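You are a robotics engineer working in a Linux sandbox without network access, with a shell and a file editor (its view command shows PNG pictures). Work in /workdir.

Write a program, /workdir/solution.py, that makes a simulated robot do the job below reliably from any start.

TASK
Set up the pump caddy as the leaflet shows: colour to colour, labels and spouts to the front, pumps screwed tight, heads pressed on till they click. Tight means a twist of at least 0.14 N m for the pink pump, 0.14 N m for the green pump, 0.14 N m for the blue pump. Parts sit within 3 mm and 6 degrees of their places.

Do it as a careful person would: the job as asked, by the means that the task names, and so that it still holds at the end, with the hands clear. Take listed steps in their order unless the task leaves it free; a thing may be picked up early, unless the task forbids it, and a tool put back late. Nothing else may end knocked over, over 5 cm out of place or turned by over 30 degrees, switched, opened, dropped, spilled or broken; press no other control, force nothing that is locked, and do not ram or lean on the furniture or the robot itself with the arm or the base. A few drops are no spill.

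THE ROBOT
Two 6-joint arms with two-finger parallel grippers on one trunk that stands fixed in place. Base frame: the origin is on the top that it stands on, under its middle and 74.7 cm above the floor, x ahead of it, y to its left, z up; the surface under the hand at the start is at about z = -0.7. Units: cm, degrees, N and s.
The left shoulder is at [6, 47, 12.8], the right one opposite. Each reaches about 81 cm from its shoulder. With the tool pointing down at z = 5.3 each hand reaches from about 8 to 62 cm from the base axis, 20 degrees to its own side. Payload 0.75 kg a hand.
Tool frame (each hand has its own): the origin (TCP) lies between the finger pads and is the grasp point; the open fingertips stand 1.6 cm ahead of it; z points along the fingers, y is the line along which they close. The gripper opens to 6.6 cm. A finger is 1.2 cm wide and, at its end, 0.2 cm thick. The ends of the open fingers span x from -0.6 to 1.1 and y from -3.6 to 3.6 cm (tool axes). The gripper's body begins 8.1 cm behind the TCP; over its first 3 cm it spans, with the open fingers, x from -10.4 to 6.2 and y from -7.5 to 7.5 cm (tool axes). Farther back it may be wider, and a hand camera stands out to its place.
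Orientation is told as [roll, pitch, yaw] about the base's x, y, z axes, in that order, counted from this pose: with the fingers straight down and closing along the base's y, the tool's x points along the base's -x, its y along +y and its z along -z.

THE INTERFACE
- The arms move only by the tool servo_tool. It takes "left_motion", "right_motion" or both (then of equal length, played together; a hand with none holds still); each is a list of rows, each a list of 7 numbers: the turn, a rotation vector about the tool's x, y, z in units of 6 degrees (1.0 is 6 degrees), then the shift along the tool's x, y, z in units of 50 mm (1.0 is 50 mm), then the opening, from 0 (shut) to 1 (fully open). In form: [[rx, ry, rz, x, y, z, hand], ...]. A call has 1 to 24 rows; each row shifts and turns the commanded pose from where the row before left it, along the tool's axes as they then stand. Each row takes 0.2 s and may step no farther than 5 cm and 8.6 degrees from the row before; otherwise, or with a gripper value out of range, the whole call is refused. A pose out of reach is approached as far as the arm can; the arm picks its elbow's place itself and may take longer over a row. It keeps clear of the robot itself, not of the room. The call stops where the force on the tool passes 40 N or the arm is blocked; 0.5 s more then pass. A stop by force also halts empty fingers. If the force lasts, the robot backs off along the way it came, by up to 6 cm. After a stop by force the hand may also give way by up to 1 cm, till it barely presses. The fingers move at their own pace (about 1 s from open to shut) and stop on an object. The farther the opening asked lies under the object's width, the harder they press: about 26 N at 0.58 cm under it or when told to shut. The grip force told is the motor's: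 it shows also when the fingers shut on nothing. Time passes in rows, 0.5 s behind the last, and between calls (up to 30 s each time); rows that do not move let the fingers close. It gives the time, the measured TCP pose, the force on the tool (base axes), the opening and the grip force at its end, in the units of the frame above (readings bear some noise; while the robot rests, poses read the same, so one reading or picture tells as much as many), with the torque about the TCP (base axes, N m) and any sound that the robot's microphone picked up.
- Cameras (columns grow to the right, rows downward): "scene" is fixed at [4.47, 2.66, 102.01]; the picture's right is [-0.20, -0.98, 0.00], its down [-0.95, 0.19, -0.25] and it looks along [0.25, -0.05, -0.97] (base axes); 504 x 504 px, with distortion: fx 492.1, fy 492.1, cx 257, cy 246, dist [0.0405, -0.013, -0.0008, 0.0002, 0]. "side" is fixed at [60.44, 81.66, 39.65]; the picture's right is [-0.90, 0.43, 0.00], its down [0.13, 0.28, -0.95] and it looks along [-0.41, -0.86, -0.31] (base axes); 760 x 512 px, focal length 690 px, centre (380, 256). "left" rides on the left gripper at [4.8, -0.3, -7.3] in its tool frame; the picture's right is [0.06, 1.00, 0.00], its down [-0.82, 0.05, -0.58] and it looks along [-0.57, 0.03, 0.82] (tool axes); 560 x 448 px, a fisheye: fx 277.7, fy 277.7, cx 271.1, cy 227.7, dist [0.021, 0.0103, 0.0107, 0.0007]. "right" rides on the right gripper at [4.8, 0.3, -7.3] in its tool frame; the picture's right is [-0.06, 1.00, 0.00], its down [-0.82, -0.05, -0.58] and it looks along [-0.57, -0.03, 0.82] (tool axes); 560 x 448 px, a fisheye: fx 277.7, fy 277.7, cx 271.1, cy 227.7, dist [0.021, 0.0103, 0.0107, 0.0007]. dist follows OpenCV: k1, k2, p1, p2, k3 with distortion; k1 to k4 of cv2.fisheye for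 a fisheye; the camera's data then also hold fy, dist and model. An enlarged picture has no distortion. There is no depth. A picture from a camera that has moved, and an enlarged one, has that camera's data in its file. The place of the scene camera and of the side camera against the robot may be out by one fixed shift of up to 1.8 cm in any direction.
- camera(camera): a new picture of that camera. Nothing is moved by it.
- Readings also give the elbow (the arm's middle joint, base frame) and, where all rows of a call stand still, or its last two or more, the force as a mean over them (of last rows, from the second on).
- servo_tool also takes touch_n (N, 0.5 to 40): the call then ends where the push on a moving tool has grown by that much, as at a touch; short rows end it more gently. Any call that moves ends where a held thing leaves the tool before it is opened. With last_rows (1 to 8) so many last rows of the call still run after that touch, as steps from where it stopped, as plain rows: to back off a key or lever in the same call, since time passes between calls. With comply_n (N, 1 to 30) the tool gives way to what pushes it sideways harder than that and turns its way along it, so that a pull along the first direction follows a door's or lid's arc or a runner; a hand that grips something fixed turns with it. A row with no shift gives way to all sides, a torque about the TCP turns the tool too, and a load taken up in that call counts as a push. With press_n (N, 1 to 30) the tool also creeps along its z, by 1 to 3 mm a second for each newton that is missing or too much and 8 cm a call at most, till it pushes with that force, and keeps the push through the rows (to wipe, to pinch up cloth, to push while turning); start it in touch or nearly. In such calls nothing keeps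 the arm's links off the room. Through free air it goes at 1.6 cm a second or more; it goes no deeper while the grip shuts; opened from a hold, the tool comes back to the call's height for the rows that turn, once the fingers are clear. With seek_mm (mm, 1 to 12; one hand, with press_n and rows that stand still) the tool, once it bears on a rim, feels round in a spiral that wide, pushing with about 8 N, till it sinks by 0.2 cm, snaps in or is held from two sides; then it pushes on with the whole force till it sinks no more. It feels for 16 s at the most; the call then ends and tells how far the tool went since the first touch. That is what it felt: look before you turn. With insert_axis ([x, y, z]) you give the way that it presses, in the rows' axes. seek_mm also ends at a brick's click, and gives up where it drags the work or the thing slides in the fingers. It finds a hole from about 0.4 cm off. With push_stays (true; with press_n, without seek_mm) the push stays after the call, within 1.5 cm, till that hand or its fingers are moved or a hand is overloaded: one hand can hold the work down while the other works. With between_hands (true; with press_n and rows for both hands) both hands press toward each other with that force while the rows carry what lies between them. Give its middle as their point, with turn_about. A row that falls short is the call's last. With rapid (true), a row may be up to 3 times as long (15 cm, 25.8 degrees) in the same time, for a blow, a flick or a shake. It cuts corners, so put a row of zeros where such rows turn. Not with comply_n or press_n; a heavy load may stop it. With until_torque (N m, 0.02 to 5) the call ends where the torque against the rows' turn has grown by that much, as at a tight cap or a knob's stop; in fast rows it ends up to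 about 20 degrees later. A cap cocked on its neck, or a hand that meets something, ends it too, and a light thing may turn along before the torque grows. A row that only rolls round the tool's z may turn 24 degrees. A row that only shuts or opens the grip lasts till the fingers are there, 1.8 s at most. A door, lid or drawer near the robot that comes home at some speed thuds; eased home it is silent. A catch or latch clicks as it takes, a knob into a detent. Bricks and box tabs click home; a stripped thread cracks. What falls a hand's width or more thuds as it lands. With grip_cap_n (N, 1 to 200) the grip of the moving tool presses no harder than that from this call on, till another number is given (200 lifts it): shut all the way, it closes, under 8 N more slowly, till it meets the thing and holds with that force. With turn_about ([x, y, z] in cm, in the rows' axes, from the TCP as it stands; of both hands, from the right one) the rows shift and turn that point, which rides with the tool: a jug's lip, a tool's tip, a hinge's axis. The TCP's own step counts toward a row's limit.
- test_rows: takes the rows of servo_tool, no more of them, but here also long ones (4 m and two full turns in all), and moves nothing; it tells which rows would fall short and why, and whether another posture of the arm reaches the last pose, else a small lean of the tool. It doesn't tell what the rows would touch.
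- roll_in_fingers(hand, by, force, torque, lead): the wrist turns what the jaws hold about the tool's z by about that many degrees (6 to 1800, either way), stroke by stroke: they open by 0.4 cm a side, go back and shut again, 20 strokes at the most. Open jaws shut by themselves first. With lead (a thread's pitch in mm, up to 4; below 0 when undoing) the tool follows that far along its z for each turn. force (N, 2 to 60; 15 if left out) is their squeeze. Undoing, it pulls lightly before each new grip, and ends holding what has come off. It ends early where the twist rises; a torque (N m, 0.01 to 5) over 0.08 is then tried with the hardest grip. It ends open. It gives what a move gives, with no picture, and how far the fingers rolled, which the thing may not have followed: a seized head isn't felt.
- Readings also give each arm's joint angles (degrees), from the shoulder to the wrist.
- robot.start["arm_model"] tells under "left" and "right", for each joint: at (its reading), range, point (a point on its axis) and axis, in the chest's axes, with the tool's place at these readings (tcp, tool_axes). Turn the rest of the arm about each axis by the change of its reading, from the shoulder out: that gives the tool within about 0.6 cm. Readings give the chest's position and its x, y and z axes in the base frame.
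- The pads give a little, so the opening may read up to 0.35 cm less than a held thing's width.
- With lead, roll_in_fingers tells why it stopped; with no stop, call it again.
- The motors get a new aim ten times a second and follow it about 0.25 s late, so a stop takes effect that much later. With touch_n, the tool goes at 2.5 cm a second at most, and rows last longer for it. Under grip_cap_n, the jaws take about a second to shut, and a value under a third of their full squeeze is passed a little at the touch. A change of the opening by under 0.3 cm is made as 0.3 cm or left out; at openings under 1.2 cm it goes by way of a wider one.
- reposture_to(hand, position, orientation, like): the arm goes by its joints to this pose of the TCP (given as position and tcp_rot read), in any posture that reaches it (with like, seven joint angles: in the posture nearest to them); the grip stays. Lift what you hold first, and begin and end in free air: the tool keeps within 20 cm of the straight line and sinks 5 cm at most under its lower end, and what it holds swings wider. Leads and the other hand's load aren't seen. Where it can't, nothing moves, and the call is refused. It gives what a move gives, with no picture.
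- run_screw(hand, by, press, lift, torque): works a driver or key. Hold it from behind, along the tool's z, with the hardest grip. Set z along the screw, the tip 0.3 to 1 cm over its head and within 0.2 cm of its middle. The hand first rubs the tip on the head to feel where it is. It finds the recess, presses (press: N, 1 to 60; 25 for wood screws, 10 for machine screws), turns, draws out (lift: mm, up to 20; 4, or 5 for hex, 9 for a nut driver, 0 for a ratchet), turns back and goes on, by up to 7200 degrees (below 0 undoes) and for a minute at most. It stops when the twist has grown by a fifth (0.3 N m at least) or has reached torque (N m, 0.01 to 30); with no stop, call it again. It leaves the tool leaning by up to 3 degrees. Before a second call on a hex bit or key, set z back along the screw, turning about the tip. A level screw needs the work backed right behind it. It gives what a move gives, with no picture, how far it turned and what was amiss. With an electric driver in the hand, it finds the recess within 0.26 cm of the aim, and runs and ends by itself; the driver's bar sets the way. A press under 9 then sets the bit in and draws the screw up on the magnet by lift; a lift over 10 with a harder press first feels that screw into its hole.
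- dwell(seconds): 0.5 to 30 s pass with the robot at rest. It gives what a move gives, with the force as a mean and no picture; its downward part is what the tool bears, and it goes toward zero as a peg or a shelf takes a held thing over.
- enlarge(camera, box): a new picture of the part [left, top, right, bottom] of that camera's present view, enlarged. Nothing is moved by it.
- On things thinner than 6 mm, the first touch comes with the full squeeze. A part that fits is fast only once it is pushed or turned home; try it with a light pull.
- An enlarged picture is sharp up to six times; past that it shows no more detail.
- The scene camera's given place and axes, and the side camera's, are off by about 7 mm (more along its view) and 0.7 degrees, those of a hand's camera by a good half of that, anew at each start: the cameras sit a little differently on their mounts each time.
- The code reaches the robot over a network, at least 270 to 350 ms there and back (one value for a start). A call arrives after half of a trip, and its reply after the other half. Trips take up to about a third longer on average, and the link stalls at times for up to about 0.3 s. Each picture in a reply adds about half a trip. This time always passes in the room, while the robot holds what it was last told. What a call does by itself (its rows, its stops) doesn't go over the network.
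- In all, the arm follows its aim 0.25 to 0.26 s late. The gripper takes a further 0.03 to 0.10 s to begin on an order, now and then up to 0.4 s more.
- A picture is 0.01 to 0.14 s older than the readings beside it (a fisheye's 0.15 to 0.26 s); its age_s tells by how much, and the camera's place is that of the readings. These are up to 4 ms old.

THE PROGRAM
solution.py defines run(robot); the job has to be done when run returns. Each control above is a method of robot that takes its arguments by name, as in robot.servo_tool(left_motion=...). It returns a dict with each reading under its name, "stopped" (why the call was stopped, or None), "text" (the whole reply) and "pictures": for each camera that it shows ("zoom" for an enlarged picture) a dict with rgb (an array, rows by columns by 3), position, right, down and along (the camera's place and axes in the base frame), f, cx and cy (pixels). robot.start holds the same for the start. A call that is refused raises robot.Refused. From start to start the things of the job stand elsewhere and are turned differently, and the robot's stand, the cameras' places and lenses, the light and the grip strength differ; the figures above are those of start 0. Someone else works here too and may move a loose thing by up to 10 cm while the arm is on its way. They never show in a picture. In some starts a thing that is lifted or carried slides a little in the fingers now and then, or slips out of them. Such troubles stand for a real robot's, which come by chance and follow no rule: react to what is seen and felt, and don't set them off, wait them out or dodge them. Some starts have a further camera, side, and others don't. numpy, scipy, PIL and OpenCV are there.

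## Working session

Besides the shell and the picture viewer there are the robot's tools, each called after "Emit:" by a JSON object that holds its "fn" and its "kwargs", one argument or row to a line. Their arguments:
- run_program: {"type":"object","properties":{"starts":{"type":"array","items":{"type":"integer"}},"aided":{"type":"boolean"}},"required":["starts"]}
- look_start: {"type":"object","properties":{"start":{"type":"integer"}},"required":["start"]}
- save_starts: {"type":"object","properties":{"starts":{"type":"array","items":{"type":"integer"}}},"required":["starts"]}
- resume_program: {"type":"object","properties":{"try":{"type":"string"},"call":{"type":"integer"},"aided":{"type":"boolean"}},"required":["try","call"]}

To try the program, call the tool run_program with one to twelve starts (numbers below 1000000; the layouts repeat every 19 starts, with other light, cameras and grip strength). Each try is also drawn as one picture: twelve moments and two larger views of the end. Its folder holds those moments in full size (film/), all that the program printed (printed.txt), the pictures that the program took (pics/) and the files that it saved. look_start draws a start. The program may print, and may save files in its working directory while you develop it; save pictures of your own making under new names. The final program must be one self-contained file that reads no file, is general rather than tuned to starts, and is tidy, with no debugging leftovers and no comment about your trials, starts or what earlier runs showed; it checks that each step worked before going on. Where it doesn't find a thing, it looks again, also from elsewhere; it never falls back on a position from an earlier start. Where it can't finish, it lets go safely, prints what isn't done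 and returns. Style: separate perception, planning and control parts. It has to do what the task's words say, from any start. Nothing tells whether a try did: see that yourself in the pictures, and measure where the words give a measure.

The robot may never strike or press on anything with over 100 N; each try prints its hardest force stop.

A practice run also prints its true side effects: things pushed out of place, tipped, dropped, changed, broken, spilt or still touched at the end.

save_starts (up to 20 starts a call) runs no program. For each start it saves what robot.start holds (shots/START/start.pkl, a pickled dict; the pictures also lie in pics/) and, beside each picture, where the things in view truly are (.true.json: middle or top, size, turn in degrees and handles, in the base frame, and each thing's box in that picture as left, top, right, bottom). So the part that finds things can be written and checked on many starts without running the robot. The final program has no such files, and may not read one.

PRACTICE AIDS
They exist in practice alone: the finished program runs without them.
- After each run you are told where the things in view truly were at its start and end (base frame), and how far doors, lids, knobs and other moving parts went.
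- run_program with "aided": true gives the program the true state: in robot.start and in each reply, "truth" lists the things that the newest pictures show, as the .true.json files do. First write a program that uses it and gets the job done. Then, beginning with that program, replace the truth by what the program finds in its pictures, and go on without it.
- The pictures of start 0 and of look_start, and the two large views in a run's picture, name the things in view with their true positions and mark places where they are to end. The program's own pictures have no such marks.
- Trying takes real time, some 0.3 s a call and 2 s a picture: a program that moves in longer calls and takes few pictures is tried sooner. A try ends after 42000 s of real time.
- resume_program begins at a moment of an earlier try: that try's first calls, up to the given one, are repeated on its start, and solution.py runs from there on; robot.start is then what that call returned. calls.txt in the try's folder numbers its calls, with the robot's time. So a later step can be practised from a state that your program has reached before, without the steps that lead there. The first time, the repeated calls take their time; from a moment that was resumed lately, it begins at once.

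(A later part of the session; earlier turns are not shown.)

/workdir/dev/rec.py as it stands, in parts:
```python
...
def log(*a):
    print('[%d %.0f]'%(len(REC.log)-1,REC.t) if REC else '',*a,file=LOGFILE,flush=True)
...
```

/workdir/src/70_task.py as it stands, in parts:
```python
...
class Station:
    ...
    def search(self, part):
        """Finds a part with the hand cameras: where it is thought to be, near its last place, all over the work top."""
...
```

```bash
cd /workdir && python3 - <<'E'
import glob,re,collections
first=[];second=[]
for f in sorted(glob.glob('runs/02[46]_start*/log.txt')):
    seq=[];had=False
    for l in open(f):
        if 'stroke to' in l: had=True
        m=re.search(r'slice (\S+) twist (\S+)',l)
        if m: seq.append(float(m[2]))
        if 'STROKE' in l:
            if seq: (first if had else second).append((f[5:17],seq,l.split('turned')[1].split('[')[0]))
            seq=[];had=False
print(len(first),len(second))
print('first max',sorted(round(max(s),2) for _,s,_ in first)[::-1][:20])
print(collections.Counter(len(s) for _,s,_ in second))
for x in second[:45]: print(x)
E
```

```text
72 72
first max [0.53, 0.49, 0.48, 0.42, 0.38, 0.38, 0.36, 0.36, 0.35, 0.35, 0.35, 0.32, 0.32, 0.31, 0.31, 0.31, 0.31, 0.31, 0.31, 0.31]
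Counter({1: 44, 2: 16, 3: 8, 4: 4})
('024_start192', [0.15, 0.26, 0.28], ' 11 tight True height 0.02 ')
('024_start192', [0.25, 0.25, 0.33], ' 10 tight True height 0.00 ')
('024_start192', [0.14, 0.21, 0.26, 0.33], ' 15 tight True height 0.00 ')
('024_start201', [0.29], ' 3 tight True height 0.06 ')
('024_start201', [0.26, 0.21, 0.19, 0.39], ' 14 tight True height 0.04 ')
('024_start201', [0.28], ' 3 tight True height 0.02 ')
('024_start211', [0.23, 0.32], ' 7 tight True height 0.04 ')
('024_start211', [0.25, 0.29], ' 7 tight True height 0.01 ')
('024_start211', [0.57], ' 2 tight True height 0.00 ')
('024_start213', [0.26, 0.29], ' 7 tight True height 0.00 ')
('024_start213', [0.28], ' 2 tight True height 0.10 ')
('024_start213', [0.26, 0.31], ' 6 tight True height 0.00 ')
('024_start214', [0.22, 0.26, 0.28], ' 10 tight True height 0.17 ')
('024_start214', [0.27], ' 3 tight True height 0.04 ')
('024_start214', [0.23, 0.4], ' 6 tight True height 0.00 ')
('024_start215', [0.09, 0.23, 0.31], ' 10 tight True height 0.00 ')
('024_start215', [0.28], ' 3 tight True height 0.09 ')
('024_start215', [0.21, 0.32], ' 7 tight True height 0.00 ')
('024_start217', [0.28], ' 2 tight True height 0.00 ')
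('024_start217', [0.3], ' 2 tight True height 0.00 ')
('024_start217', [0.24, 0.26, 0.36], ' 10 tight True height 0.00 ')
('024_start218', [0.24, 0.24, 0.18, 0.31], ' 15 tight True height 0.00 ')
('024_start218', [0.29], ' 3 tight True height 0.00 ')
('024_start218', [0.29], ' 3 tight True height 0.00 ')
('024_start220', [0.27], ' 3 tight True height 0.03 ')
('024_start220', [0.26, 0.47], ' 6 tight True height 0.00 ')
('024_start220', [0.28], ' 3 tight True height -0.00 ')
('024_start223', [0.27], ' 2 tight True height -0.00 ')
('024_start223', [0.34], ' 3 tight True height 0.03 ')
('024_start223', [0.27], ' 2 tight True height 0.06 ')
('024_start226', [0.34], ' 2 tight True height 0.00 ')
('024_start226', [0.32], ' 2 tight True height 0.19 ')
('024_start226', [0.27], ' 3 tight True height 0.00 ')
('024_start227', [0.26, 0.41], ' 6 tight True height 0.00 ')
('024_start227', [0.26, 0.29], ' 7 tight True height 0.00 ')
('024_start227', [0.32], ' 2 tight True height 0.00 ')
('026_start382', [0.26, 0.27], ' 7 tight True height -0.00 ')
('026_start382', [0.32], ' 2 tight True height 0.00 ')
('026_start382', [0.27], ' 2 tight True height 0.00 ')
('026_start384', [0.62], ' 2 tight True height 0.00 ')
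('026_start384', [0.36], ' 2 tight True height 0.00 ')
('026_start384', [0.34], ' 2 tight True height 0.03 ')
('026_start385', [0.28], ' 2 tight True height 0.08 ')
('026_start385', [0.3], ' 2 tight True height 0.00 ')
('026_start385', [0.27], ' 2 tight True height 0.00 ')
```

```bash
cd /workdir && sed -n 60,190p runs/025_start384/calls.txt | awk '{printf "%s:%s:%s ", $1,$2,substr($4,1,3)}'; echo; ls runs/025_start384/pics | grep png | sed -n 25,75p | tr '\n' ' '; cat dev/sheet.py
```

```text
60:136.0:ser 61:137.4:ser 62:138.7:ser 63:139.1:cam 64:141.0:ser 65:145.7:ser 66:147.2:ser 67:148.5:ser 68:150.6:ser 69:151.8:rep 70:157.3:ser 71:157.6:cam 72:158.2:enl 73:159.3:enl 74:160.2:enl 75:160.8:enl 76:161.5:enl 77:163.0:rep 78:166.5:ser 79:166.8:cam 80:175.9:ser 81:176.2:cam 82:187.2:ser 83:187.6:cam 84:198.0:ser 85:198.3:cam 86:205.0:ser 87:205.3:cam 88:213.1:ser 89:213.5:cam 90:219.8:ser 91:220.2:cam 92:227.5:ser 93:227.9:cam 94:235.7:ser 95:236.1:cam 96:244.4:ser 97:244.8:cam 98:253.7:ser 99:254.1:cam 100:263.6:ser 101:264.0:cam 102:270.5:ser 103:270.9:cam 104:276.9:ser 105:277.3:cam 106:288.8:ser 107:290.2:ser 108:291.4:rep 109:296.7:ser 110:297.0:cam 111:309.7:ser 112:310.1:cam 113:320.5:ser 114:321.6:ser 115:323.6:ser 116:329.2:ser 117:329.6:cam 118:330.2:enl 119:331.1:enl 120:331.8:enl 121:332.7:enl 122:333.4:enl 123:334.1:enl 124:335.5:rep 125:341.2:ser 126:342.2:ser 127:342.6:cam 128:346.0:ser 129:346.4:cam 130:359.2:ser 131:359.6:cam 132:363.0:ser 133:363.4:cam 134:371.5:ser 135:372.6:rep 136:378.1:ser 137:378.4:cam 138:389.5:ser 139:389.9:cam 140:400.8:ser 141:401.2:cam 142:410.6:ser 143:410.9:cam 144:413.6:ser 145:414.0:cam 146:426.3:ser 147:426.6:cam 148:429.7:ser 149:430.8:ser 150:432.9:ser 151:438.6:ser 152:439.0:cam 153:439.6:enl 154:440.6:enl 155:441.3:enl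 156:442.1:enl 157:442.9:enl 158:444.3:rep 159:450.0:ser 160:451.1:ser 161:451.5:cam 162:454.8:ser 163:455.2:cam 164:466.9:ser 165:467.2:cam 166:473.6:ser 167:474.9:ser 168:476.1:rep 169:481.8:ser 170:483.1:ser 171:483.4:cam 172:485.4:ser 173:485.7:cam 174:488.5:ser 175:490.2:ser 176:491.7:ser 177:493.5:ser 178:493.9:cam 179:495.9:ser 180:498.2:ser 181:498.6:cam 182:500.4:ser 183:500.8:cam 184:502.6:ser 185:504.0:ser 186:505.6:ser 187:507.0:ser 188:508.5:ser 189:510.0:ser 190:511.9:ser 
047_right.png 051_right.png 055_right.png 058_right.png 062_right.png 066_scene.png 067_zoom.png 072_left.png 074_left.png 080_left.png 090_scene.png 091_zoom.png 092_zoom.png 093_zoom.png 094_zoom.png 095_zoom.png 099_left.png 102_left.png 105_left.png 108_left.png 110_left.png 113_left.png 115_left.png 118_left.png 120_left.png 123_left.png 125_left.png 128_left.png 130_left.png 132_left.png 138_right.png 141_right.png 147_scene.png 148_zoom.png 149_zoom.png 150_zoom.png 151_zoom.png 152_zoom.png 153_zoom.png 157_left.png 159_left.png 162_left.png 164_left.png 168_right.png 171_right.png 174_right.png 176_right.png 178_right.png 181_right.png 186_scene.png 187_zoom.png import sys,cv2,numpy as np
def sheet(ims,out,cols=3,h=None,names=None):
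    ims=[cv2.imread(i) if isinstance(i,str) else i for i in ims]
    if h: ims=[cv2.resize(i,(int(i.shape[1]*h/i.shape[0]),h),interpolation=cv2.INTER_AREA if h<i.shape[0] else cv2.INTER_CUBIC) for i in ims]
    H=max(i.shape[0] for i in ims);W=max(i.shape[1] for i in ims)
    rows=(len(ims)+cols-1)//cols;S=np.zeros((rows*H,cols*W,3),np.uint8)
    for k,i in enumerate(ims):
        y,x=k//cols*H,k%cols*W;S[y:y+i.shape[0],x:x+i.shape[1]]=i
        if names: cv2.putText(S,names[k],(x+3,y+14),0,0.5,(0,255,255),1)
    cv2.imwrite(out,S)
if __name__=='__main__':
    cols=int(sys.argv[1]);h=int(sys.argv[2]) or None;f=sys.argv[3:]
    sheet(f,'/workdir/v/a.png',cols,h,[x.split('/')[-1][:-4] for x in f])
```

```bash
cd /workdir/runs/025_start384/pics && python3 /workdir/dev/sheet.py 4 330 091_zoom.png 099_left.png 102_left.png 105_left.png 108_left.png 138_right.png 141_right.png 157_left.png 159_left.png 178_right.png 181_right.png $(ls | grep png | sed -n 83p)
```

```text
(no output)
```

View /workdir/v/a.png

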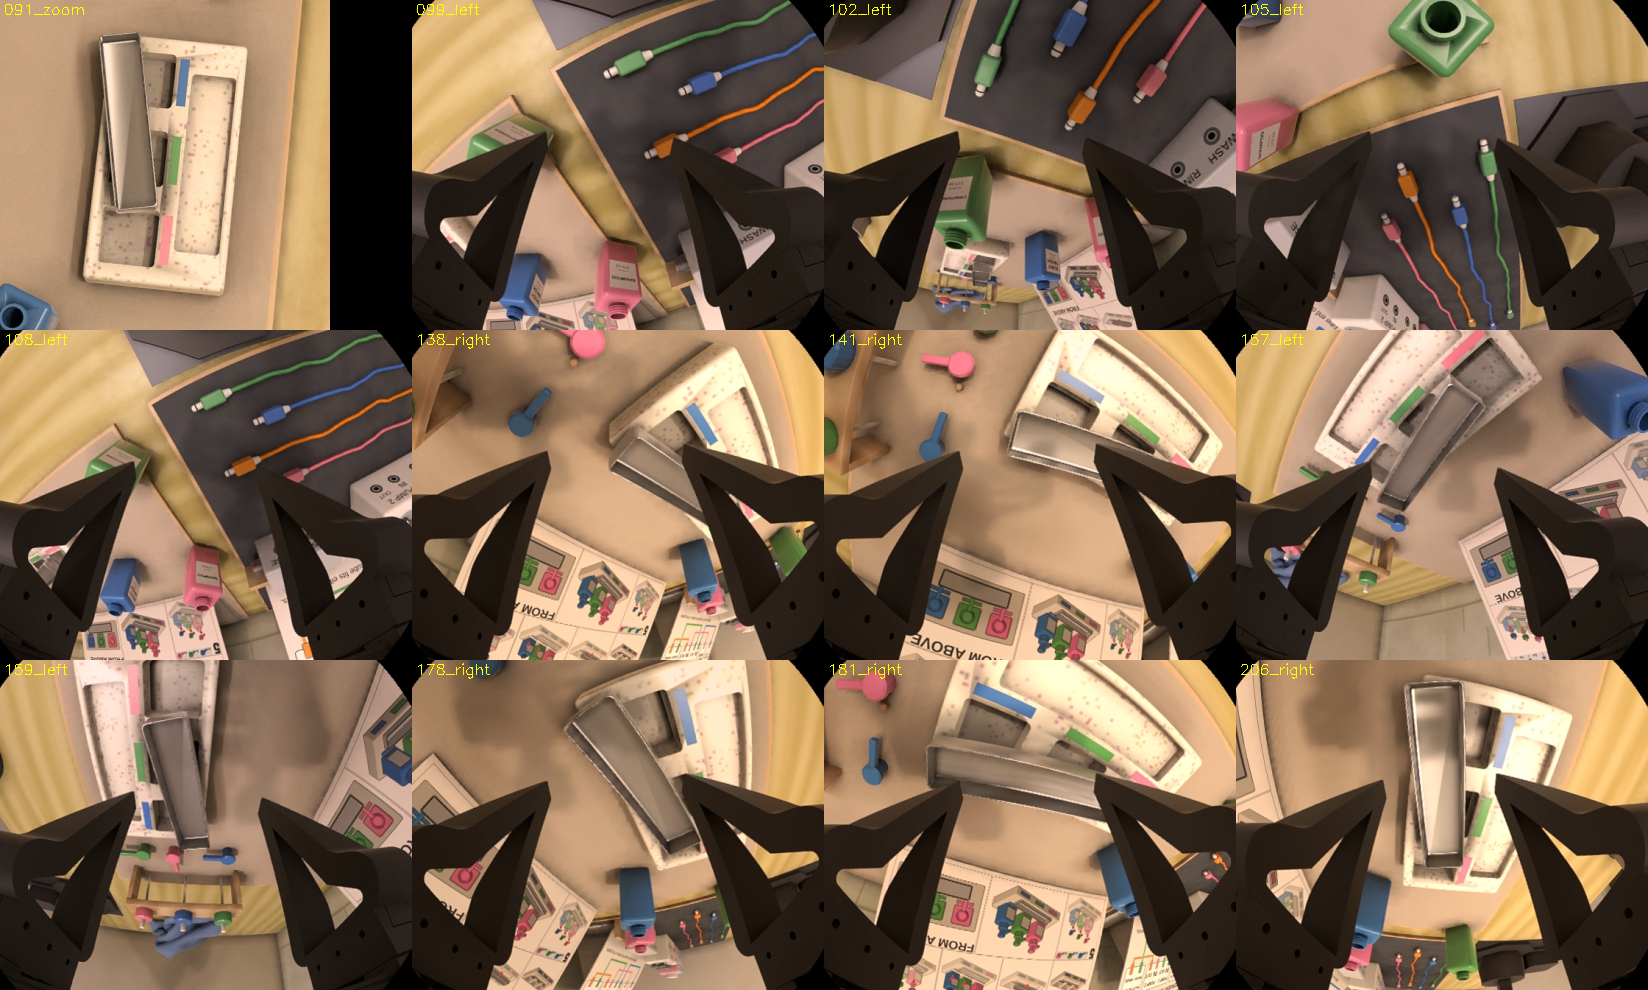

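```bash
cd /workdir && cat src/32_search.py | sed -n 30,165p; cat dev/t28.py; cat dev/t35.py
```

```text
        span = trio[2][0] - trio[0][0]
        fault = (abs(np.linalg.norm(span) / (2 * POCKET_PITCH) - 1) / 0.2 + np.linalg.norm(trio[1][0] - middle) / 0.8
                 + max(1 - abs(way @ unit(span[:2])) for _, way, _ in trio) / 0.1)
        if fault < 2:
            place = level_pose(*middle[:2], 0, heading(span)) @ level_pose(0, -STRIP_Y, 0)
            guesses.append((fault, place, [colour for _, _, colour in trio]))
    return [guess[1:] for guess in sorted(guesses, key=lambda guess: guess[0])]


def paint(picture, place, solids, corner, size, scale):
    """The solids' silhouette, in a window of the picture that begins at `corner` and is scaled."""
    canvas = np.zeros((size[1], size[0]), np.uint8)
    for solid in solids:
        pixels = (picture.project(apply(place, solid.vertices)) + 0.5) * scale - 0.5 - corner
        hull = cv2.convexHull(np.round(np.clip(pixels, -9000, 9000) * 16).astype(np.int32))
        cv2.fillConvexPoly(canvas, hull, 255, cv2.LINE_8, 4)
    return canvas.astype(np.float32) / 255


def board_warmth(picture, things):
    """The warmth of the work board where the things leave it bare; if it does not show, that of the whole picture."""
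    points = box_corners(np.arange(-28, 29, 2), np.arange(BOARD_FRONT + 2, LEAFLET_FOOT, 2), (0,))
    pixels = picture.project(points[~hidden(picture.pose[:3, 3], points, things)])
    pixels = pixels[picture.shows(pixels)]
    return np.median(picture.sample(picture.warmth, pixels) if len(pixels) > 20 else picture.warmth)


Match = collections.namedtuple("Match", "score place")


def best_first(matches):
    return sorted(matches, key=lambda match: -match.score)


class Search:
    """Compares a part's silhouette with the pixels of its colour. A perfect match scores 1."""

    PIXELS_PER_CM, RIM = 6.0, 0.7

    def __init__(self, picture, part, world, riders=()):
        self.picture, self.part, self.world = picture, part, world
        distance = picture.pose[2, 3]
        self.scale = min(self.PIXELS_PER_CM * distance / picture.f[0], 2.0)
        self.rim = max(2, round(self.RIM * self.scale * picture.f[0] / distance))
        others = [*world.things(part, world.rack), *riders]
        own = self.scaled(picture.mask(part.colour) if part.colour else picture.greyness(board_warmth(picture, others)))
        size = own.shape[::-1]
        taken, covered = np.zeros_like(own), np.zeros_like(own)
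        for other in others:
            alike = not part.colour or other.colour == part.colour
            silhouette = paint(picture, other.pose, other.shape.solids, 0, size, self.scale)
            layer = taken if alike else covered
            if alike or isinstance(other, Part):
                np.maximum(layer, cv2.dilate(silhouette, np.ones((3, 3))), out=layer)
        self.own = own * (1 - taken)
        if not part.colour:  # on the caddy or in a glare, bare metal shows only as a change
            self.own = np.maximum(self.own, self.scaled(picture.arrived))
        self.inside = np.maximum(self.own, 0.55 * np.maximum(covered, taken * own))

    def scaled(self, layer):
        """The layer at the search's scale, with the holes in its patches filled."""
        layer = cv2.resize(layer, None, fx=self.scale, fy=self.scale, interpolation=cv2.INTER_AREA)
        outlines = cv2.findContours((layer > 0.4).astype(np.uint8), cv2.RETR_CCOMP, cv2.CHAIN_APPROX_SIMPLE)
        for outline, links in zip(outlines[0], outlines[1][0] if outlines[0] else []):
            if links[3] >= 0 and cv2.contourArea(outline) < 60 * Search.PIXELS_PER_CM ** 2:
                cv2.drawContours(layer, [outline], 0, 1.0, cv2.FILLED)
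        return layer

    @staticmethod
    def window(layer, corner, size):
        shift = np.array([[1, 0, -corner[0]], [0, 1, -corner[1]]], np.float32)
        return cv2.warpAffine(layer, shift, (int(size[0]), int(size[1])), flags=cv2.INTER_NEAREST)

    def match(self, place, play):
        """The best score within `play` scaled pixels of this pose, and the pose shifted to there."""
        picture, body = self.picture, self.part.body
        pixels = picture.project(apply(place, np.vstack([s.vertices for s in body]))) * self.scale
        corner = np.floor(pixels.min(0)).astype(int) - self.rim - 1
        size = np.ceil(pixels.max(0)).astype(int) + self.rim + 2 - corner
        if size.max() > 600:
            return Match(0.0, place)
        shape = paint(picture, place, body, corner, size, self.scale)
        rim = cv2.dilate(shape, cv2.getStructuringElement(cv2.MORPH_ELLIPSE, (2 * self.rim + 1,) * 2)) - shape
        inside, around = (cv2.matchTemplate(self.window(layer, corner - play, size + 2 * play), template, cv2.TM_CCORR)
                          for layer, template in ((self.inside, shape), (self.own, rim)))
        _, score, _, best = cv2.minMaxLoc((inside - 0.8 * around) / max(shape.sum(), 1.0))
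        middle = apply(place, self.part.middle)
        moved = picture.on_level(picture.project(middle) + (np.array(best) - play) / self.scale, middle[2])
        return Match(score, shifted(place, moved - middle))

    def trials(self, pixel, up, ground, play):
        """The matches of the part turned every way, as it rests on that ground and shows about this pixel."""
        part = self.part
        x, y, _ = self.picture.on_level(pixel, apply(part.resting(up, 0, 0, 0, ground), part.middle)[2])
        period = part.period if abs(up[2]) == 1 else part.FULL_TURN
        return [self.match(part.resting(up, yaw, x, y, ground), play)
                for yaw in np.arange(0, max(period, 0.1), 15 * DEG)]

    def polish(self, place, twists):
        """The best match after trying each twist about the part's middle either way."""
        best = self.match(place, 3)
        for twist in twists:
            middle = best.place @ pose(position=self.part.middle)
            tried = [self.match(nudged(middle, way * twist) @ pose(position=-self.part.middle), 3) for way in (-1, 1)]
            best = best_first([best] + tried)[0]
        return best

    def candidates(self):
        """The usual resting poses that explain a patch of the part's colour, best first."""
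        part, found = self.part, []
        for pixels, up in itertools.product(blobs(self.own), part.ups):
            centre = (pixels.mean(0) + 0.5) / self.scale - 0.5
            x, y, _ = self.picture.on_level(centre, apply(part.resting(up, 0, 0, 0, 0), part.middle)[2])
            if len(pixels) < (1.0 if part.colour else 3.0) * (self.rim / self.RIM) ** 2 or not in_work_area(x, y - 6):
                continue
            tried = self.trials(centre, up, self.world.surface(x, y), np.minimum(np.ptp(pixels, axis=0) // 2 + 2, 60))
            fitting = [match for match in tried
                       if match.score > 0.3 and in_work_area(*apply(match.place, part.middle)[:2])]
            found += [self.polish(match.place, [np.r_[0, 0, 0, Z * step * DEG] for step in (6, 2.5)])
                      for match in best_first(fitting)[:1]]
        return best_first(found)

    def askew(self, middle):
        """Poses of any kind that explain the pixels about a point, best first."""
        pixel, levels = self.picture.project(middle), {self.world.surface(*middle[:2]), ground_level(*middle[:2])}
        tried = [match for up in self.part.all_ups for level in levels
                 for match in self.trials(pixel, up, level, 4 * self.rim)]
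        nearer = unit(self.picture.pose[:3, 3] - middle)
        twists = np.vstack([np.r_[nearer, 0, 0, 0], np.c_[np.zeros((3, 3)), np.eye(3) * 8 * DEG]])
        return best_first([self.polish(match.place, np.vstack([twists, twists / 2]))
                           for match in best_first(tried)[:30]])
# any-orientation search on recorded hand pictures
from rp import *
import types
run,name=sys.argv[1:3]; calls=[int(c) for c in sys.argv[3].split(',')]; L,K=load(run); ims=[]; VERBOSE[0]=len(sys.argv)>4
for c in calls:
    e=[e for e in K if e['call']==c][-1]; W=World(COLOURS,np.eye(4)); P={n:T for n,T,_ in e['things']}
    for p in W.parts: p.pose=P.get(p.name)
    part=[p for p in W.parts if p.name==name][0]
    arm=types.SimpleNamespace(held=None,width=width_at(L,c),tool=P['fingers'])
    eye=HandCamera(None,arm,W); eye.picture=pic(L,e); eye.doubt=spread(0.1,0.2); t0=time.time()
    f=eye.search(part); print(c,None if f is None else (apply(f,part.middle),f[2,:3],'%.2f'%eye.measure_at_rest(part,f).score),'%.1fs'%(time.time()-t0))
    ims.append(draw(eye.picture,None,[part.at(f)] if f is not None else []))
sheet(ims,'/workdir/v/a.png',3,400,[str(c) for c in calls])
from kv import *
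S=pickle.load(open('scenes.pkl','rb'))
class R:
    def __init__(s,c): s.c=list(c)
    def camera(s,**k): return s.c.pop(0)[2]
    enlarge=camera
ims=[]
for run,(calls,true) in S.items():
    sc=SceneCamera(R(calls))
    try: w=sc.find_caddy()
    except Exception as e: print(run,'no'); continue
    se=Search(sc.picture,w.trough,w); c=se.candidates()
    c=sorted(c,key=lambda m:-(m.score-0.003*np.linalg.norm(m.place[:2,3])))
    k=[i for i,m in enumerate(c) if np.linalg.norm(m.place[:2,3]-true[:2])<2]
    print(run,'%.2f'%sc.board_warmth if hasattr(sc,'board_warmth') else '',(k[0],'%.2f'%c[k[0]].score) if k else None,len(c),end=' | ',flush=True)
```

```bash
cd /workdir && cat src/40_sight.py
```

```text
# ======================================================================================
# Perception: the scene camera
# ======================================================================================

def resting_spread(part, place, shift, turn_deg):
    """The covariance of a part's pose as it rests on something."""
    tilt = 0.3 if tilt_of(place) < 25 * DEG else 2.0
    return carried(spread([shift, shift, 0.15], [tilt, tilt, turn_deg]), apply(place, part.middle), place[:3, 3])


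def loose_spread(part, place, shift, turn_deg):
    """The covariance of the pose of a part that may lie in any way."""
    return carried(spread(shift, turn_deg), apply(place, part.middle), place[:3, 3])


def fit_part(picture, part, place, doubts, others, least_points=12):
    """Fits a part near a pose with ever wider covariances; a wider one has to give clearly more support."""
    best, best_worth = None, -math.inf
    for handicap, doubt in zip(itertools.count(0, 0.08), doubts):
        if best_worth > 0.93 - handicap:
            break
        things = [part.at(place, doubt)] + [other.at(seen=False) for other in others if other.name != part.name]
        fit = Fit(picture, things, spacing=4.0)
        support = fit.support[part.name] if fit.count[part.name] > least_points else 0.0
        log("measure", part.name, "sup %.2f n %d" % (support, fit.count[part.name]), fmt(twist_between(place, fit.poses[part.name])), "at", fit.poses[part.name][:3, 3])
        found = fit.poses[part.name]
        if not part.turn_told_by(fit.met[part.name]):
            found = found @ pose(rot(Z * yaw_of(inverse(found) @ place)))
        if support - handicap > best_worth:
            best, best_worth = Match(support, found), support - handicap
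            kept = fit  # DEV
    keep_picture(picture, kept)
    return best


def side_colours(picture, bottle, things):
    """For each side of a bottle, from the front round to the right: +1 a label, -1 plain, 0 not seen."""
    eye, verdicts = picture.pose[:3, 3], np.zeros(4)
    patch = np.array([[x, -BOTTLE_WIDTH / 2, LABEL_HEIGHT + z]
                      for x in np.linspace(-1.2, 1.2, 5) for z in np.linspace(-1.4, 1.4, 6)])
    for k in range(4):
        side = bottle.pose @ pose(rot(Z * k * math.pi / 2))
        points = apply(side, patch)
        pixels = picture.project(points)
        shown = picture.shows(pixels) & (unit(eye - points) @ -side[:3, 1] > 0.3)
        if shown.any():
            shown[shown] = ~hidden(eye, points[shown], things)
        if shown.sum() >= 8 and np.sqrt(np.linalg.eigvalsh(np.cov(pixels[shown].T))[0]) > 1.5:
            coloured = picture.sample(picture.mask(bottle.colour), pixels[shown]).mean()
            log(bottle.name, "side", k, "coloured %.2f facing %.2f" % (coloured, unit(eye - points[0]) @ -side[:3, 1]))
            verdicts[k] = 1 if coloured < 0.35 else -1 if coloured > 0.8 else 0
    return verdicts


class SceneCamera:
    """Finds the caddy and the parts from above."""

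    def __init__(self, robot):
        self.robot = robot
        self.world, self.picture = None, None
        self.first_picture, self.first_bare = None, None  # the first survey, and where no part lay in it
        self.placing = np.eye(4)  # from the camera's told pose to its true pose in the world

    def shoot(self):
        self.picture = Picture(self.robot.camera(camera="scene")["pictures"]["scene"])
        self.picture.pose = self.placing @ self.picture.told
        return self.picture

    def enlarge(self, points, border):
        """An enlarged picture of these points, with the same white as the whole one."""
        whole = self.picture
        pixels = whole.project(points)
        half = np.ptp(pixels, axis=0).max() / 2 + border * whole.f[0] / whole.pose[2, 3]
        half = np.clip(half, whole.size.min() / 12, whole.size.min() / 2 - 1)
        middle = np.clip((pixels.min(0) + pixels.max(0)) / 2, half, whole.size - 1 - half)
        box = [int(round(value)) for value in (*(middle - half), *(middle + half))]
        data = self.robot.enlarge(camera="scene", box=box)["pictures"]["zoom"]
        same = whole.rgb[box[1]:box[3], box[0]:box[2]].mean((0, 1))
        picture = Picture(data, data["rgb"].mean((0, 1)) / same)
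        picture.pose = self.placing @ picture.told
        return picture

    def find_caddy(self):
        """Sets up the world about the caddy. Gives None if no caddy shows."""
        self.placing = np.eye(4)
        whole = self.shoot()
        for closer in (False, True):
            self.placing, whole.pose = np.eye(4), whole.told
            view = self.enlarge(box_corners((15, 45), (-25, 25), (0,)), 3) if closer else whole
            for place, order in caddy_guesses(view, np.zeros(3))[:3]:
                caddy = Thing("caddy", caddy_shape(order), np.eye(4))
                self.placing = inverse(place)
                whole.pose = self.placing @ whole.told
                near = self.enlarge(caddy.shape.vertices, 3)
                doubt = (carried(spread([0.3, 0.3, 2.0], [0.7, 0.7, 2.0]), np.zeros(3), near.pose[:3, 3]))
                fit = Fit(near, [caddy], doubt)
                log("caddy", fit.support["caddy"])
                if fit.support["caddy"] > 0.55:
                    self.placing = near.pose @ inverse(near.told)
                    whole.pose = self.placing @ whole.told
                    self.world = World(order, self.placing)
                    return self.world
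        return None

    def still_there(self, part):
        if part.pose is None:
            return False
        score, place = Search(self.picture, part, self.world).match(part.pose, 4)
        return score > 0.62 and np.linalg.norm(place[:3, 3] - part.pose[:3, 3]) < 0.7

    def find(self, part):
        """Searches the last picture for a lost part, likelier close to where it was, and checks it enlarged."""
        def merit(match):
            return match.score - 0.003 * np.linalg.norm((apply(match.place, part.middle) - part.last_seen)[:2])

        best, looked_at = None, []
        for guess in sorted(Search(self.picture, part, self.world).candidates(), key=merit, reverse=True)[:5]:
            middle = apply(guess.place, part.middle)
            if any(np.linalg.norm(middle - point) < 4 for point in looked_at):
                continue
            looked_at.append(middle)
            picture = self.enlarge(apply(guess.place, part.shape.vertices), 3)
            for score, place in Search(picture, part, self.world).candidates()[:3] + [guess]:
                doubts = [resting_spread(part, place, shift, 4) for shift in (0.2, 0.5)]
                support, found = fit_part(picture, part, place, doubts, self.world.things())
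                worth = merit(Match(0.4 * score + 0.6 * support, place))
                log(part.name, "cand %.2f sup %.2f" % (score, support), found[:3, 3], found[2, :3])
                if (score > 0.55 or support > 0.8) and (not best or worth > best[0]):
                    best = worth, found, picture
            if best and best[0] > 0.68:
                break
        if best and best[0] > 0.4:
            part.note(best[1])
            if isinstance(part, Bottle):
                part.note_sides(side_colours(best[2], part, self.world.things(part)))

    def follow_caddy(self):
        """Notes where the caddy stands, should it have been pushed."""
        world, caddy = self.world, self.world.caddy
        for place in [caddy.pose] + [place for place, _ in caddy_guesses(self.picture, world.base[:3, 3])[:3]]:
            contents = [part.at(place @ inverse(caddy.pose) @ part.pose)
                        for part in world.parts if part.over_seat(part.pose)]
            doubts = [spread([shift, shift, 0.01], [0.01, 0.01, 4 * shift]) for shift in (0.2, 1.0)]
            corners = caddy.shape.vertices
            support, found = fit_part(self.enlarge(apply(place, corners), 3), caddy, place, doubts, contents)
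            if abs(apply(found, corners) - apply(caddy.pose, corners)).max() < 0.4 and support > 0.4:
                return
            if support > 0.6:
                world.move_caddy(found)
                return

    def survey(self):
        """Brings the poses of the loose things up to date."""
        world, picture = self.world, self.shoot()
        if self.first_picture:
            picture.arrived = picture.unlike(self.first_picture) * self.first_bare
            self.follow_caddy()
        parts = (*world.bottles, *world.heads, *world.pumps, world.trough)
        moved = [part for part in parts if not (part.caught or part.over_seat(part.pose) or self.still_there(part))]
        for part in moved:
            part.lose()
        for part in moved:
            self.find(part)
        if world.rack is None:
            world.add_rack()
        if not self.first_picture:
            covered = sum(paint(picture, thing.pose, thing.shape.solids, 0, picture.size, 1.0)
                          for thing in world.things(world.caddy))
            self.first_picture, self.first_bare = picture, cv2.dilate(covered, np.ones((9, 9))) == 0


# ======================================================================================
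# Perception: the hand cameras
# ======================================================================================

class HandCamera:
    """Measures, from close by, where its hand truly is and how the parts lie."""

    HELD_FAST, SLIPPED = spread([0.15, 0.1, 0.15], [0.6, 0.8, 1.0]), spread([0.6, 0.15, 0.6], [2, 10, 6])
    LEAST_SUPPORT = 0.55

    def __init__(self, robot, arm, world):
        self.robot, self.arm, self.world = robot, arm, world
        self.white, self.picture = None, None
        self.doubt = None  # the covariance of the last picture's pose
        self.misses_caddy = False  # whether that picture should show the caddy plainly and does not

    def shoot(self):
        arm = self.arm
        data = self.robot.camera(camera=arm.side)["pictures"][arm.side]
        self.picture = Picture(data, self.white)
        arm.q = arm.kinematics.refine(arm.q, self.picture.told @ inverse(arm.told_mount))
        self.picture.pose = arm.tool @ arm.calibration.mount
        self.doubt = arm.calibration.camera_spread(arm.q)
        return self.picture

    def look(self):
        """Takes a picture and brings the poses of the hand and of its load up to date."""
        self.shoot()
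        if self.arm.held:
            self.measure_load()
        self.fix_hand()

    def riders(self):
        arm = self.arm
        fingers = Thing("fingers", fingers_shape(round(arm.width, 1)), arm.tool, seen=False)
        return [fingers] + ([arm.held.at(arm.load, seen=False)] if arm.held else [])

    def scenery(self, *without):
        return [t.at(seen=False) for t in self.world.things(self.arm.held, *without)]

    def fix_hand(self, seed=np.eye(4)):
        """Corrects the hand's pose by the caddy in the last picture. Tells whether enough of the caddy showed."""
        arm, picture, caddy = self.arm, self.picture, self.world.caddy
        before, picture.pose = picture.pose, seed @ picture.pose
        riders = [t.at(seed @ t.pose) for t in self.riders()]
        fit = Fit(picture, [caddy.at()] + self.scenery(caddy), self.doubt, riders)
        log("fix", arm.side, "sup %.2f n %d" % (fit.support["caddy"], fit.count["caddy"]), fmt(twist_between(before, picture.pose)))
        keep_picture(picture, fit)
        self.misses_caddy = fit.expected["caddy"] > 100 and fit.support["caddy"] < 0.3
        if fit.support["caddy"] < 0.65 or fit.count["caddy"] < 40:
            picture.pose = before
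            return False
        arm.calibration.add_sighting(arm.q, picture.pose, np.linalg.inv(fit.weight - 0.99 * fit.prior_weight))
        arm.correction = rigid(picture.pose @ inverse(arm.calibration.camera(arm.q)[0]))
        self.doubt = fit.spreads["camera"]
        return True

    def first_fix(self):
        """Like fix_hand, for a hand that may be centimetres from where it is thought to be."""
        guesses = caddy_guesses(self.picture, self.world.base[:3, 3])
        seeds = [inverse(place) for place, _ in guesses if np.linalg.norm(place[:3, 3]) < 12]
        return any(self.fix_hand(seed) for seed in seeds[:2] + [np.eye(4)])

    def fix_mount(self):
        """Finds the camera's place on the hand from the open fingers in the last picture."""
        arm, picture = self.arm, self.picture
        picture.pose = arm.calibration.mount
        fit = Fit(picture, [Thing("fingers", fingers_shape(round(arm.width, 2)), np.eye(4))], spread(0.3, 0.35))
        log("mount", "sup %.2f" % fit.support["fingers"], fmt(twist_between(arm.told_mount, picture.pose)))
        if fit.support["fingers"] > 0.55:
            arm.calibration.add_mount_sighting(picture.pose, fit.spreads["camera"] + spread(0.03, 0.05))
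        picture.pose = arm.tool @ arm.calibration.mount

    def measure(self, part, place, doubts):
        """Fits a part that is not in the hand; the doubt about the camera's pose adds to those about its own."""
        seen_from = carried(self.doubt, self.picture.pose[:3, 3], place[:3, 3])
        doubts = [doubt + seen_from for doubt in doubts]
        return fit_part(self.picture, part, place, doubts, self.scenery() + self.riders())

    def measure_at_rest(self, part, place, shift=0.3, turn_deg=3.0):
        doubts = [resting_spread(part, place, k * shift, k * turn_deg) for k in (1, 3)]
        return self.measure(part, place, doubts + [loose_spread(part, place, 1.5 * shift, 2 * turn_deg)])

    def locate(self, part, place, shift=0.3, turn_deg=3.0):
        """The pose of a part that rests near `place`, level or else askew; None if it does not show there."""
        support, found = self.measure_at_rest(part, place, shift, turn_deg)
        return found if support > self.LEAST_SUPPORT else None

    def sight(self, part, place):
        """Notes and gives the pose of a part that has to be near `place`."""
        found = self.locate(part, place)
        if found is None:
            part.lose()
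            raise Trouble(f"the {part.name} is not where it was")
        part.note(found)
        return part.pose

    def search(self, part):
        """Searches the whole of the last picture for a part, however it lies. Gives its pose or None."""
        search = Search(self.picture, part, self.world, self.riders())
        believed = [] if part.pose is None else [part.pose]
        guesses = [match.place for match in search.candidates()[:3] if match.score > 0.4]
        suspects = [apply(place, part.middle) for place in believed + guesses[:1]]

        def level_fits():
            for place in believed + guesses + ([part.seat] if part.colour and part.host_in_place else []):
                yield self.measure_at_rest(part, place)

        def askew_fits():
            for place, axis in itertools.product(believed, (X, -X, Y, -Y)):
                tilted = place @ pose(rot(axis * 14 * DEG), part.middle) @ pose(position=-part.middle)
                yield self.measure(part, tilted, [loose_spread(part, tilted, 0.8, 7)])
            for middle in suspects if suspects and np.ptp(suspects, axis=0).max() > 3 else suspects[-1:]:
                for _, place in search.askew(middle)[:10]:
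                    yield self.measure(part, place, [loose_spread(part, place, 0.4, 6)])

        best = Match(self.LEAST_SUPPORT, None)
        for fits, lead in ((level_fits(), 0.04), (askew_fits(), 0.1)):
            for match in fits:
                if match.score > best.score + lead and self.world.bears(part, match.place):
                    best = match
                if best.score > 0.85:
                    return best.place
        return best.place

    def measure_load(self):
        """Finds how the load lies in the fingers; a wide departure from the last hold is fitted anew."""
        arm = self.arm
        for _ in range(3):
            tool, load = arm.tool, arm.load
            doubts = [carried(doubt, tool[:3, 3], load[:3, 3], tool[:3, :3])
                      for doubt in (self.HELD_FAST, self.SLIPPED)]
            support, found = fit_part(self.picture, arm.held, load, doubts, self.scenery() + self.riders(), 36)
            if support > 0.62:
                arm.hold = rigid(inverse(tool) @ found)
            if np.linalg.norm(twist_between(load, arm.load)[3:]) < 6 * DEG:
                return

    def read_label(self, bottle):
        bottle.note_sides(side_colours(self.picture, bottle, self.scenery(bottle) + self.riders()))
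```

```bash
cd /workdir && cat dev/rp.py dev/dv.py | head -70; cat runs/025_start384/pics/138_right.json | head -c 700; echo; sed -n 1,110p src/30_vision.py; ls runs/025_start384/pics | grep png | head -26 | tr '\n' ' '
```

```text
# replay helpers: rebuild the things of a kept fit
from kv import *
def shape_of(name,width=5.0):
    if name=='caddy': return caddy_shape(COLOURS)
    if name=='trough': return trough_shape()
    if name=='leaflet': return leaflet_shape()
    if name=='rack': return rack_shape()
    if name=='fingers': return fingers_shape(round(width,1))
    c,k=name.split(); return {'bottle':lambda c:bottle_shape(c,True),'pump':pump_shape,'head':head_shape}[k](c)
shape_of=functools.lru_cache(None)(shape_of)
def side_of(L,call): return L[call][1]['camera']
def width_at(L,call):
    s=side_of(L,call)
    for n,k,o in L[call::-1]:
        if s+'_width' in o: return o[s+'_width']
def things_of(L,e):
    w=width_at(L,e['call']); return [Thing(n,shape_of(n,w if n=='fingers' else 5.0),T,seen=False) for n,T,_ in e['things']]
import glob,pickle,sys,json,time
for _p in sorted(glob.glob('/workdir/src/*.py')): exec(compile(open(_p).read(),_p,'exec'))
from sheet import sheet
np.set_printoptions(precision=2,suppress=True,linewidth=190,floatmode='fixed',sign=' ')
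def rpy2R(rpy): return Rotation.from_euler('xyz',rpy,degrees=True).as_matrix()@FINGERS_DOWN
def read_pose(o,h): return pose(rpy2R(o[h+'_tcp_rot']),o[h+'_position'])
def bgr(p): return np.ascontiguousarray((np.clip(p.rgb*0.9,0,1)*255).astype(np.uint8)[...,::-1])
def draw(p,fit=None,things=(),k=2):
    im=cv2.resize(bgr(p),None,fx=k,fy=k,interpolation=cv2.INTER_CUBIC)
    def dot(u,c): cv2.circle(im,(int((u[0]+.5)*k*16-8),int((u[1]+.5)*k*16-8)),18,c,-1,cv2.LINE_AA,4)
    if fit:
        for thing,points,normals,targets,sure,trust in fit.matches:
            px=p.project(apply(thing.pose,points)); m=fit.misses(thing,points,normals,targets)
            for u,mm,s in zip(px,m,sure): dot(u,(0,255,0) if abs(mm)<1.3 and s>.25 else (0,0,255) if s>.25 else (255,0,255))
    for t in things:
        eye=apply(inverse(t.pose),p.pose[:3,3])
        for line in [s.outline(eye) for s in t.shape.solids]+[m.points for m in t.shape.marks]:
            line=np.vstack([np.linspace(a,b,6) for a,b in zip(line,np.roll(line,-1,0))])
            px=np.clip(p.project(apply(t.pose,line)),-3000,3000); cv2.polylines(im,[((px+.5)*k*16-8).astype(np.int32)],True,(0,255,255),1,cv2.LINE_AA,4)
    return im
def truth_pose(c,yaw,h): return level_pose(c[0],c[1],c[2]-h,yaw*DEG)
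def fmt(tw): return str(tw/np.r_[1,1,1,DEG,DEG,DEG])
VERBOSE=[False]
def log(*a):
    if VERBOSE[0]: print(*a)
def keep_picture(*a): pass
{"position": [31.32, -16.58, 18.57], "right": [-0.793, 0.6083, -0.0339], "down": [0.3904, 0.5501, 0.7383], "along": [0.4676, 0.5722, -0.6736], "f": 277.7, "cx": 271.1, "cy": 227.7, "fy": 277.7, "dist": [0.021, 0.0103, 0.0107, 0.0007], "model": "fisheye", "age_s": 0.216}


# ======================================================================================
# Perception: pictures
# ======================================================================================

HUE_RANGES = {"pink": (318, 366), "green": (88, 160), "blue": (198, 240)}


def ramp(value, low, high):
    return np.clip((value - low) / (high - low), 0, 1)


class Picture:
    """A white-balanced picture with its lens. `pose` is the camera's: x right, y down, z along the view."""

    def __init__(self, data, white=None):
        self.f = np.array([data["f"], data.get("fy", data["f"])])
        self.centre = np.array([data["cx"], data["cy"]])
        self.fisheye = data.get("model") == "fisheye"
        self.dist = np.asarray(data.get("dist", np.zeros(5)), float)
        self.told = rigid(pose(np.c_[data["right"], data["down"], data["along"]], data["position"]))
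        self.pose = self.told
        self.white = self.white_of(data["rgb"]) if white is None else white
        self.rgb = (data["rgb"] / self.white).astype(np.float32)
        self.size = np.array(self.rgb.shape[1::-1])
        self.hsv = cv2.cvtColor(cv2.GaussianBlur(self.rgb, (0, 0), 0.6), cv2.COLOR_RGB2HSV)
        self.arrived = np.zeros_like(self.rgb[..., 0])  # where something is known to have come into the view
        self._masks = {}

    @staticmethod
    def white_of(rgb):
        pixels = cv2.blur(rgb, (3, 3)).reshape(-1, 3).astype(float)
        darkest = pixels.min(1)
        return np.maximum(np.median(pixels[darkest >= np.percentile(darkest, 96)], axis=0), 1.0)

    def mask(self, colour):
        """How well each pixel fits the colour, from 0 to 1."""
        if colour not in self._masks:
            hue, saturation, value = cv2.split(self.hsv)
            low, high = HUE_RANGES[colour]
            off = abs((hue - (low + high) / 2 + 180) % 360 - 180) - (high - low) / 2
            self._masks[colour] = (ramp(off, 6, -2) * ramp(saturation, 0.14, 0.26)
                                   * ramp(saturation * value, 0.03, 0.06)).astype(np.float32)
        return self._masks[colour]

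    def warmth(self):
        """How much more red than blue each pixel has."""
        red, _, blue = cv2.split(cv2.GaussianBlur(self.rgb, (0, 0), 1.0) + 0.01)
        return np.log(red / blue)

    def greyness(self, board_warmth):
        """How much greyer than the beige work board each pixel is, from 0 to 1."""
        coloured = np.max([self.mask(colour) for colour in COLOURS], axis=0)
        return (ramp(board_warmth - self.warmth, 0.025, 0.07) * (1 - coloured)).astype(np.float32)

    def unlike(self, earlier):
        """How unlike an earlier picture from the same place each pixel is, from 0 to 1."""
        now, then = (np.log(cv2.GaussianBlur(picture.rgb, (0, 0), 0.8) + 0.15) for picture in (self, earlier))
        return ramp(abs(now - then - np.median(now - then, axis=(0, 1))).max(-1), 0.07, 0.17).astype(np.float32)

    def lens(self, local):
        """Pixels of points given in the camera's frame."""
        x, y, z = local[..., 0], local[..., 1], local[..., 2]
        if self.fisheye:
            r = np.maximum(np.hypot(x, y), 1e-9)
            angle = np.arctan2(r, z)
            scale = angle * np.polyval(np.r_[self.dist[3::-1], 1], np.minimum(angle, 1.4) ** 2) / r
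            return np.stack([x * scale, y * scale], -1) * self.f + self.centre
        x, y = x / np.maximum(z, 1e-3), y / np.maximum(z, 1e-3)
        k1, k2, p1, p2, k3 = self.dist
        r2 = np.minimum(x * x + y * y, 1.5)
        scale = 1 + r2 * (k1 + r2 * (k2 + r2 * k3))
        return np.stack([x * scale + 2 * p1 * x * y + p2 * (r2 + 2 * x * x),
                         y * scale + 2 * p2 * x * y + p1 * (r2 + 2 * y * y)], -1) * self.f + self.centre

    def project(self, points):
        return self.lens(apply(inverse(self.pose), points))

    def rays(self, pixels):
        pixels = np.asarray(pixels, float)
        flat = (pixels - self.centre) / self.f
        for _ in range(8):
            r = np.maximum(np.linalg.norm(flat, axis=-1, keepdims=True), 1e-9)
            local = np.concatenate([flat / r * np.sin(r), np.cos(r)] if self.fisheye else [flat, np.ones_like(r)], -1)
            flat = flat + 0.8 * (pixels - self.lens(local)) / self.f
        return unit(local) @ self.pose[:3, :3].T

    def on_level(self, pixels, z):
        """The points at height z that show at these pixels."""
        rays, eye = self.rays(pixels), self.pose[:3, 3]
        return eye + rays * ((z - eye[2]) / np.minimum(rays[..., 2:], -1e-3))

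    def shows(self, pixels, margin=3.0):
        inside = np.all((pixels > margin) & (pixels < self.size - 1 - margin), axis=-1)
        if self.fisheye:
            inside &= np.linalg.norm((pixels - self.centre) / self.f, axis=-1) < 1.06
        return inside

    @staticmethod
    def sample(layer, pixels):
        pixels = np.atleast_2d(pixels).astype(np.float32)
        grid = pixels if pixels.ndim == 3 else pixels[:, None]
        values = cv2.remap(layer, grid, None, cv2.INTER_LINEAR, borderMode=cv2.BORDER_REPLICATE)
        return values if pixels.ndim == 3 else values[:, 0]


# ======================================================================================
# Perception: fitting models to the edges in a picture
000_left.png 000_right.png 000_scene.png 000_side.png 006_scene.png 007_zoom.png 008_scene.png 009_zoom.png 010_zoom.png 011_zoom.png 012_zoom.png 013_zoom.png 014_zoom.png 016_zoom.png 017_zoom.png 018_zoom.png 019_zoom.png 022_left.png 024_left.png 029_left.png 032_left.png 036_left.png 040_left.png 044_right.png 047_right.png 051_right.png 
```

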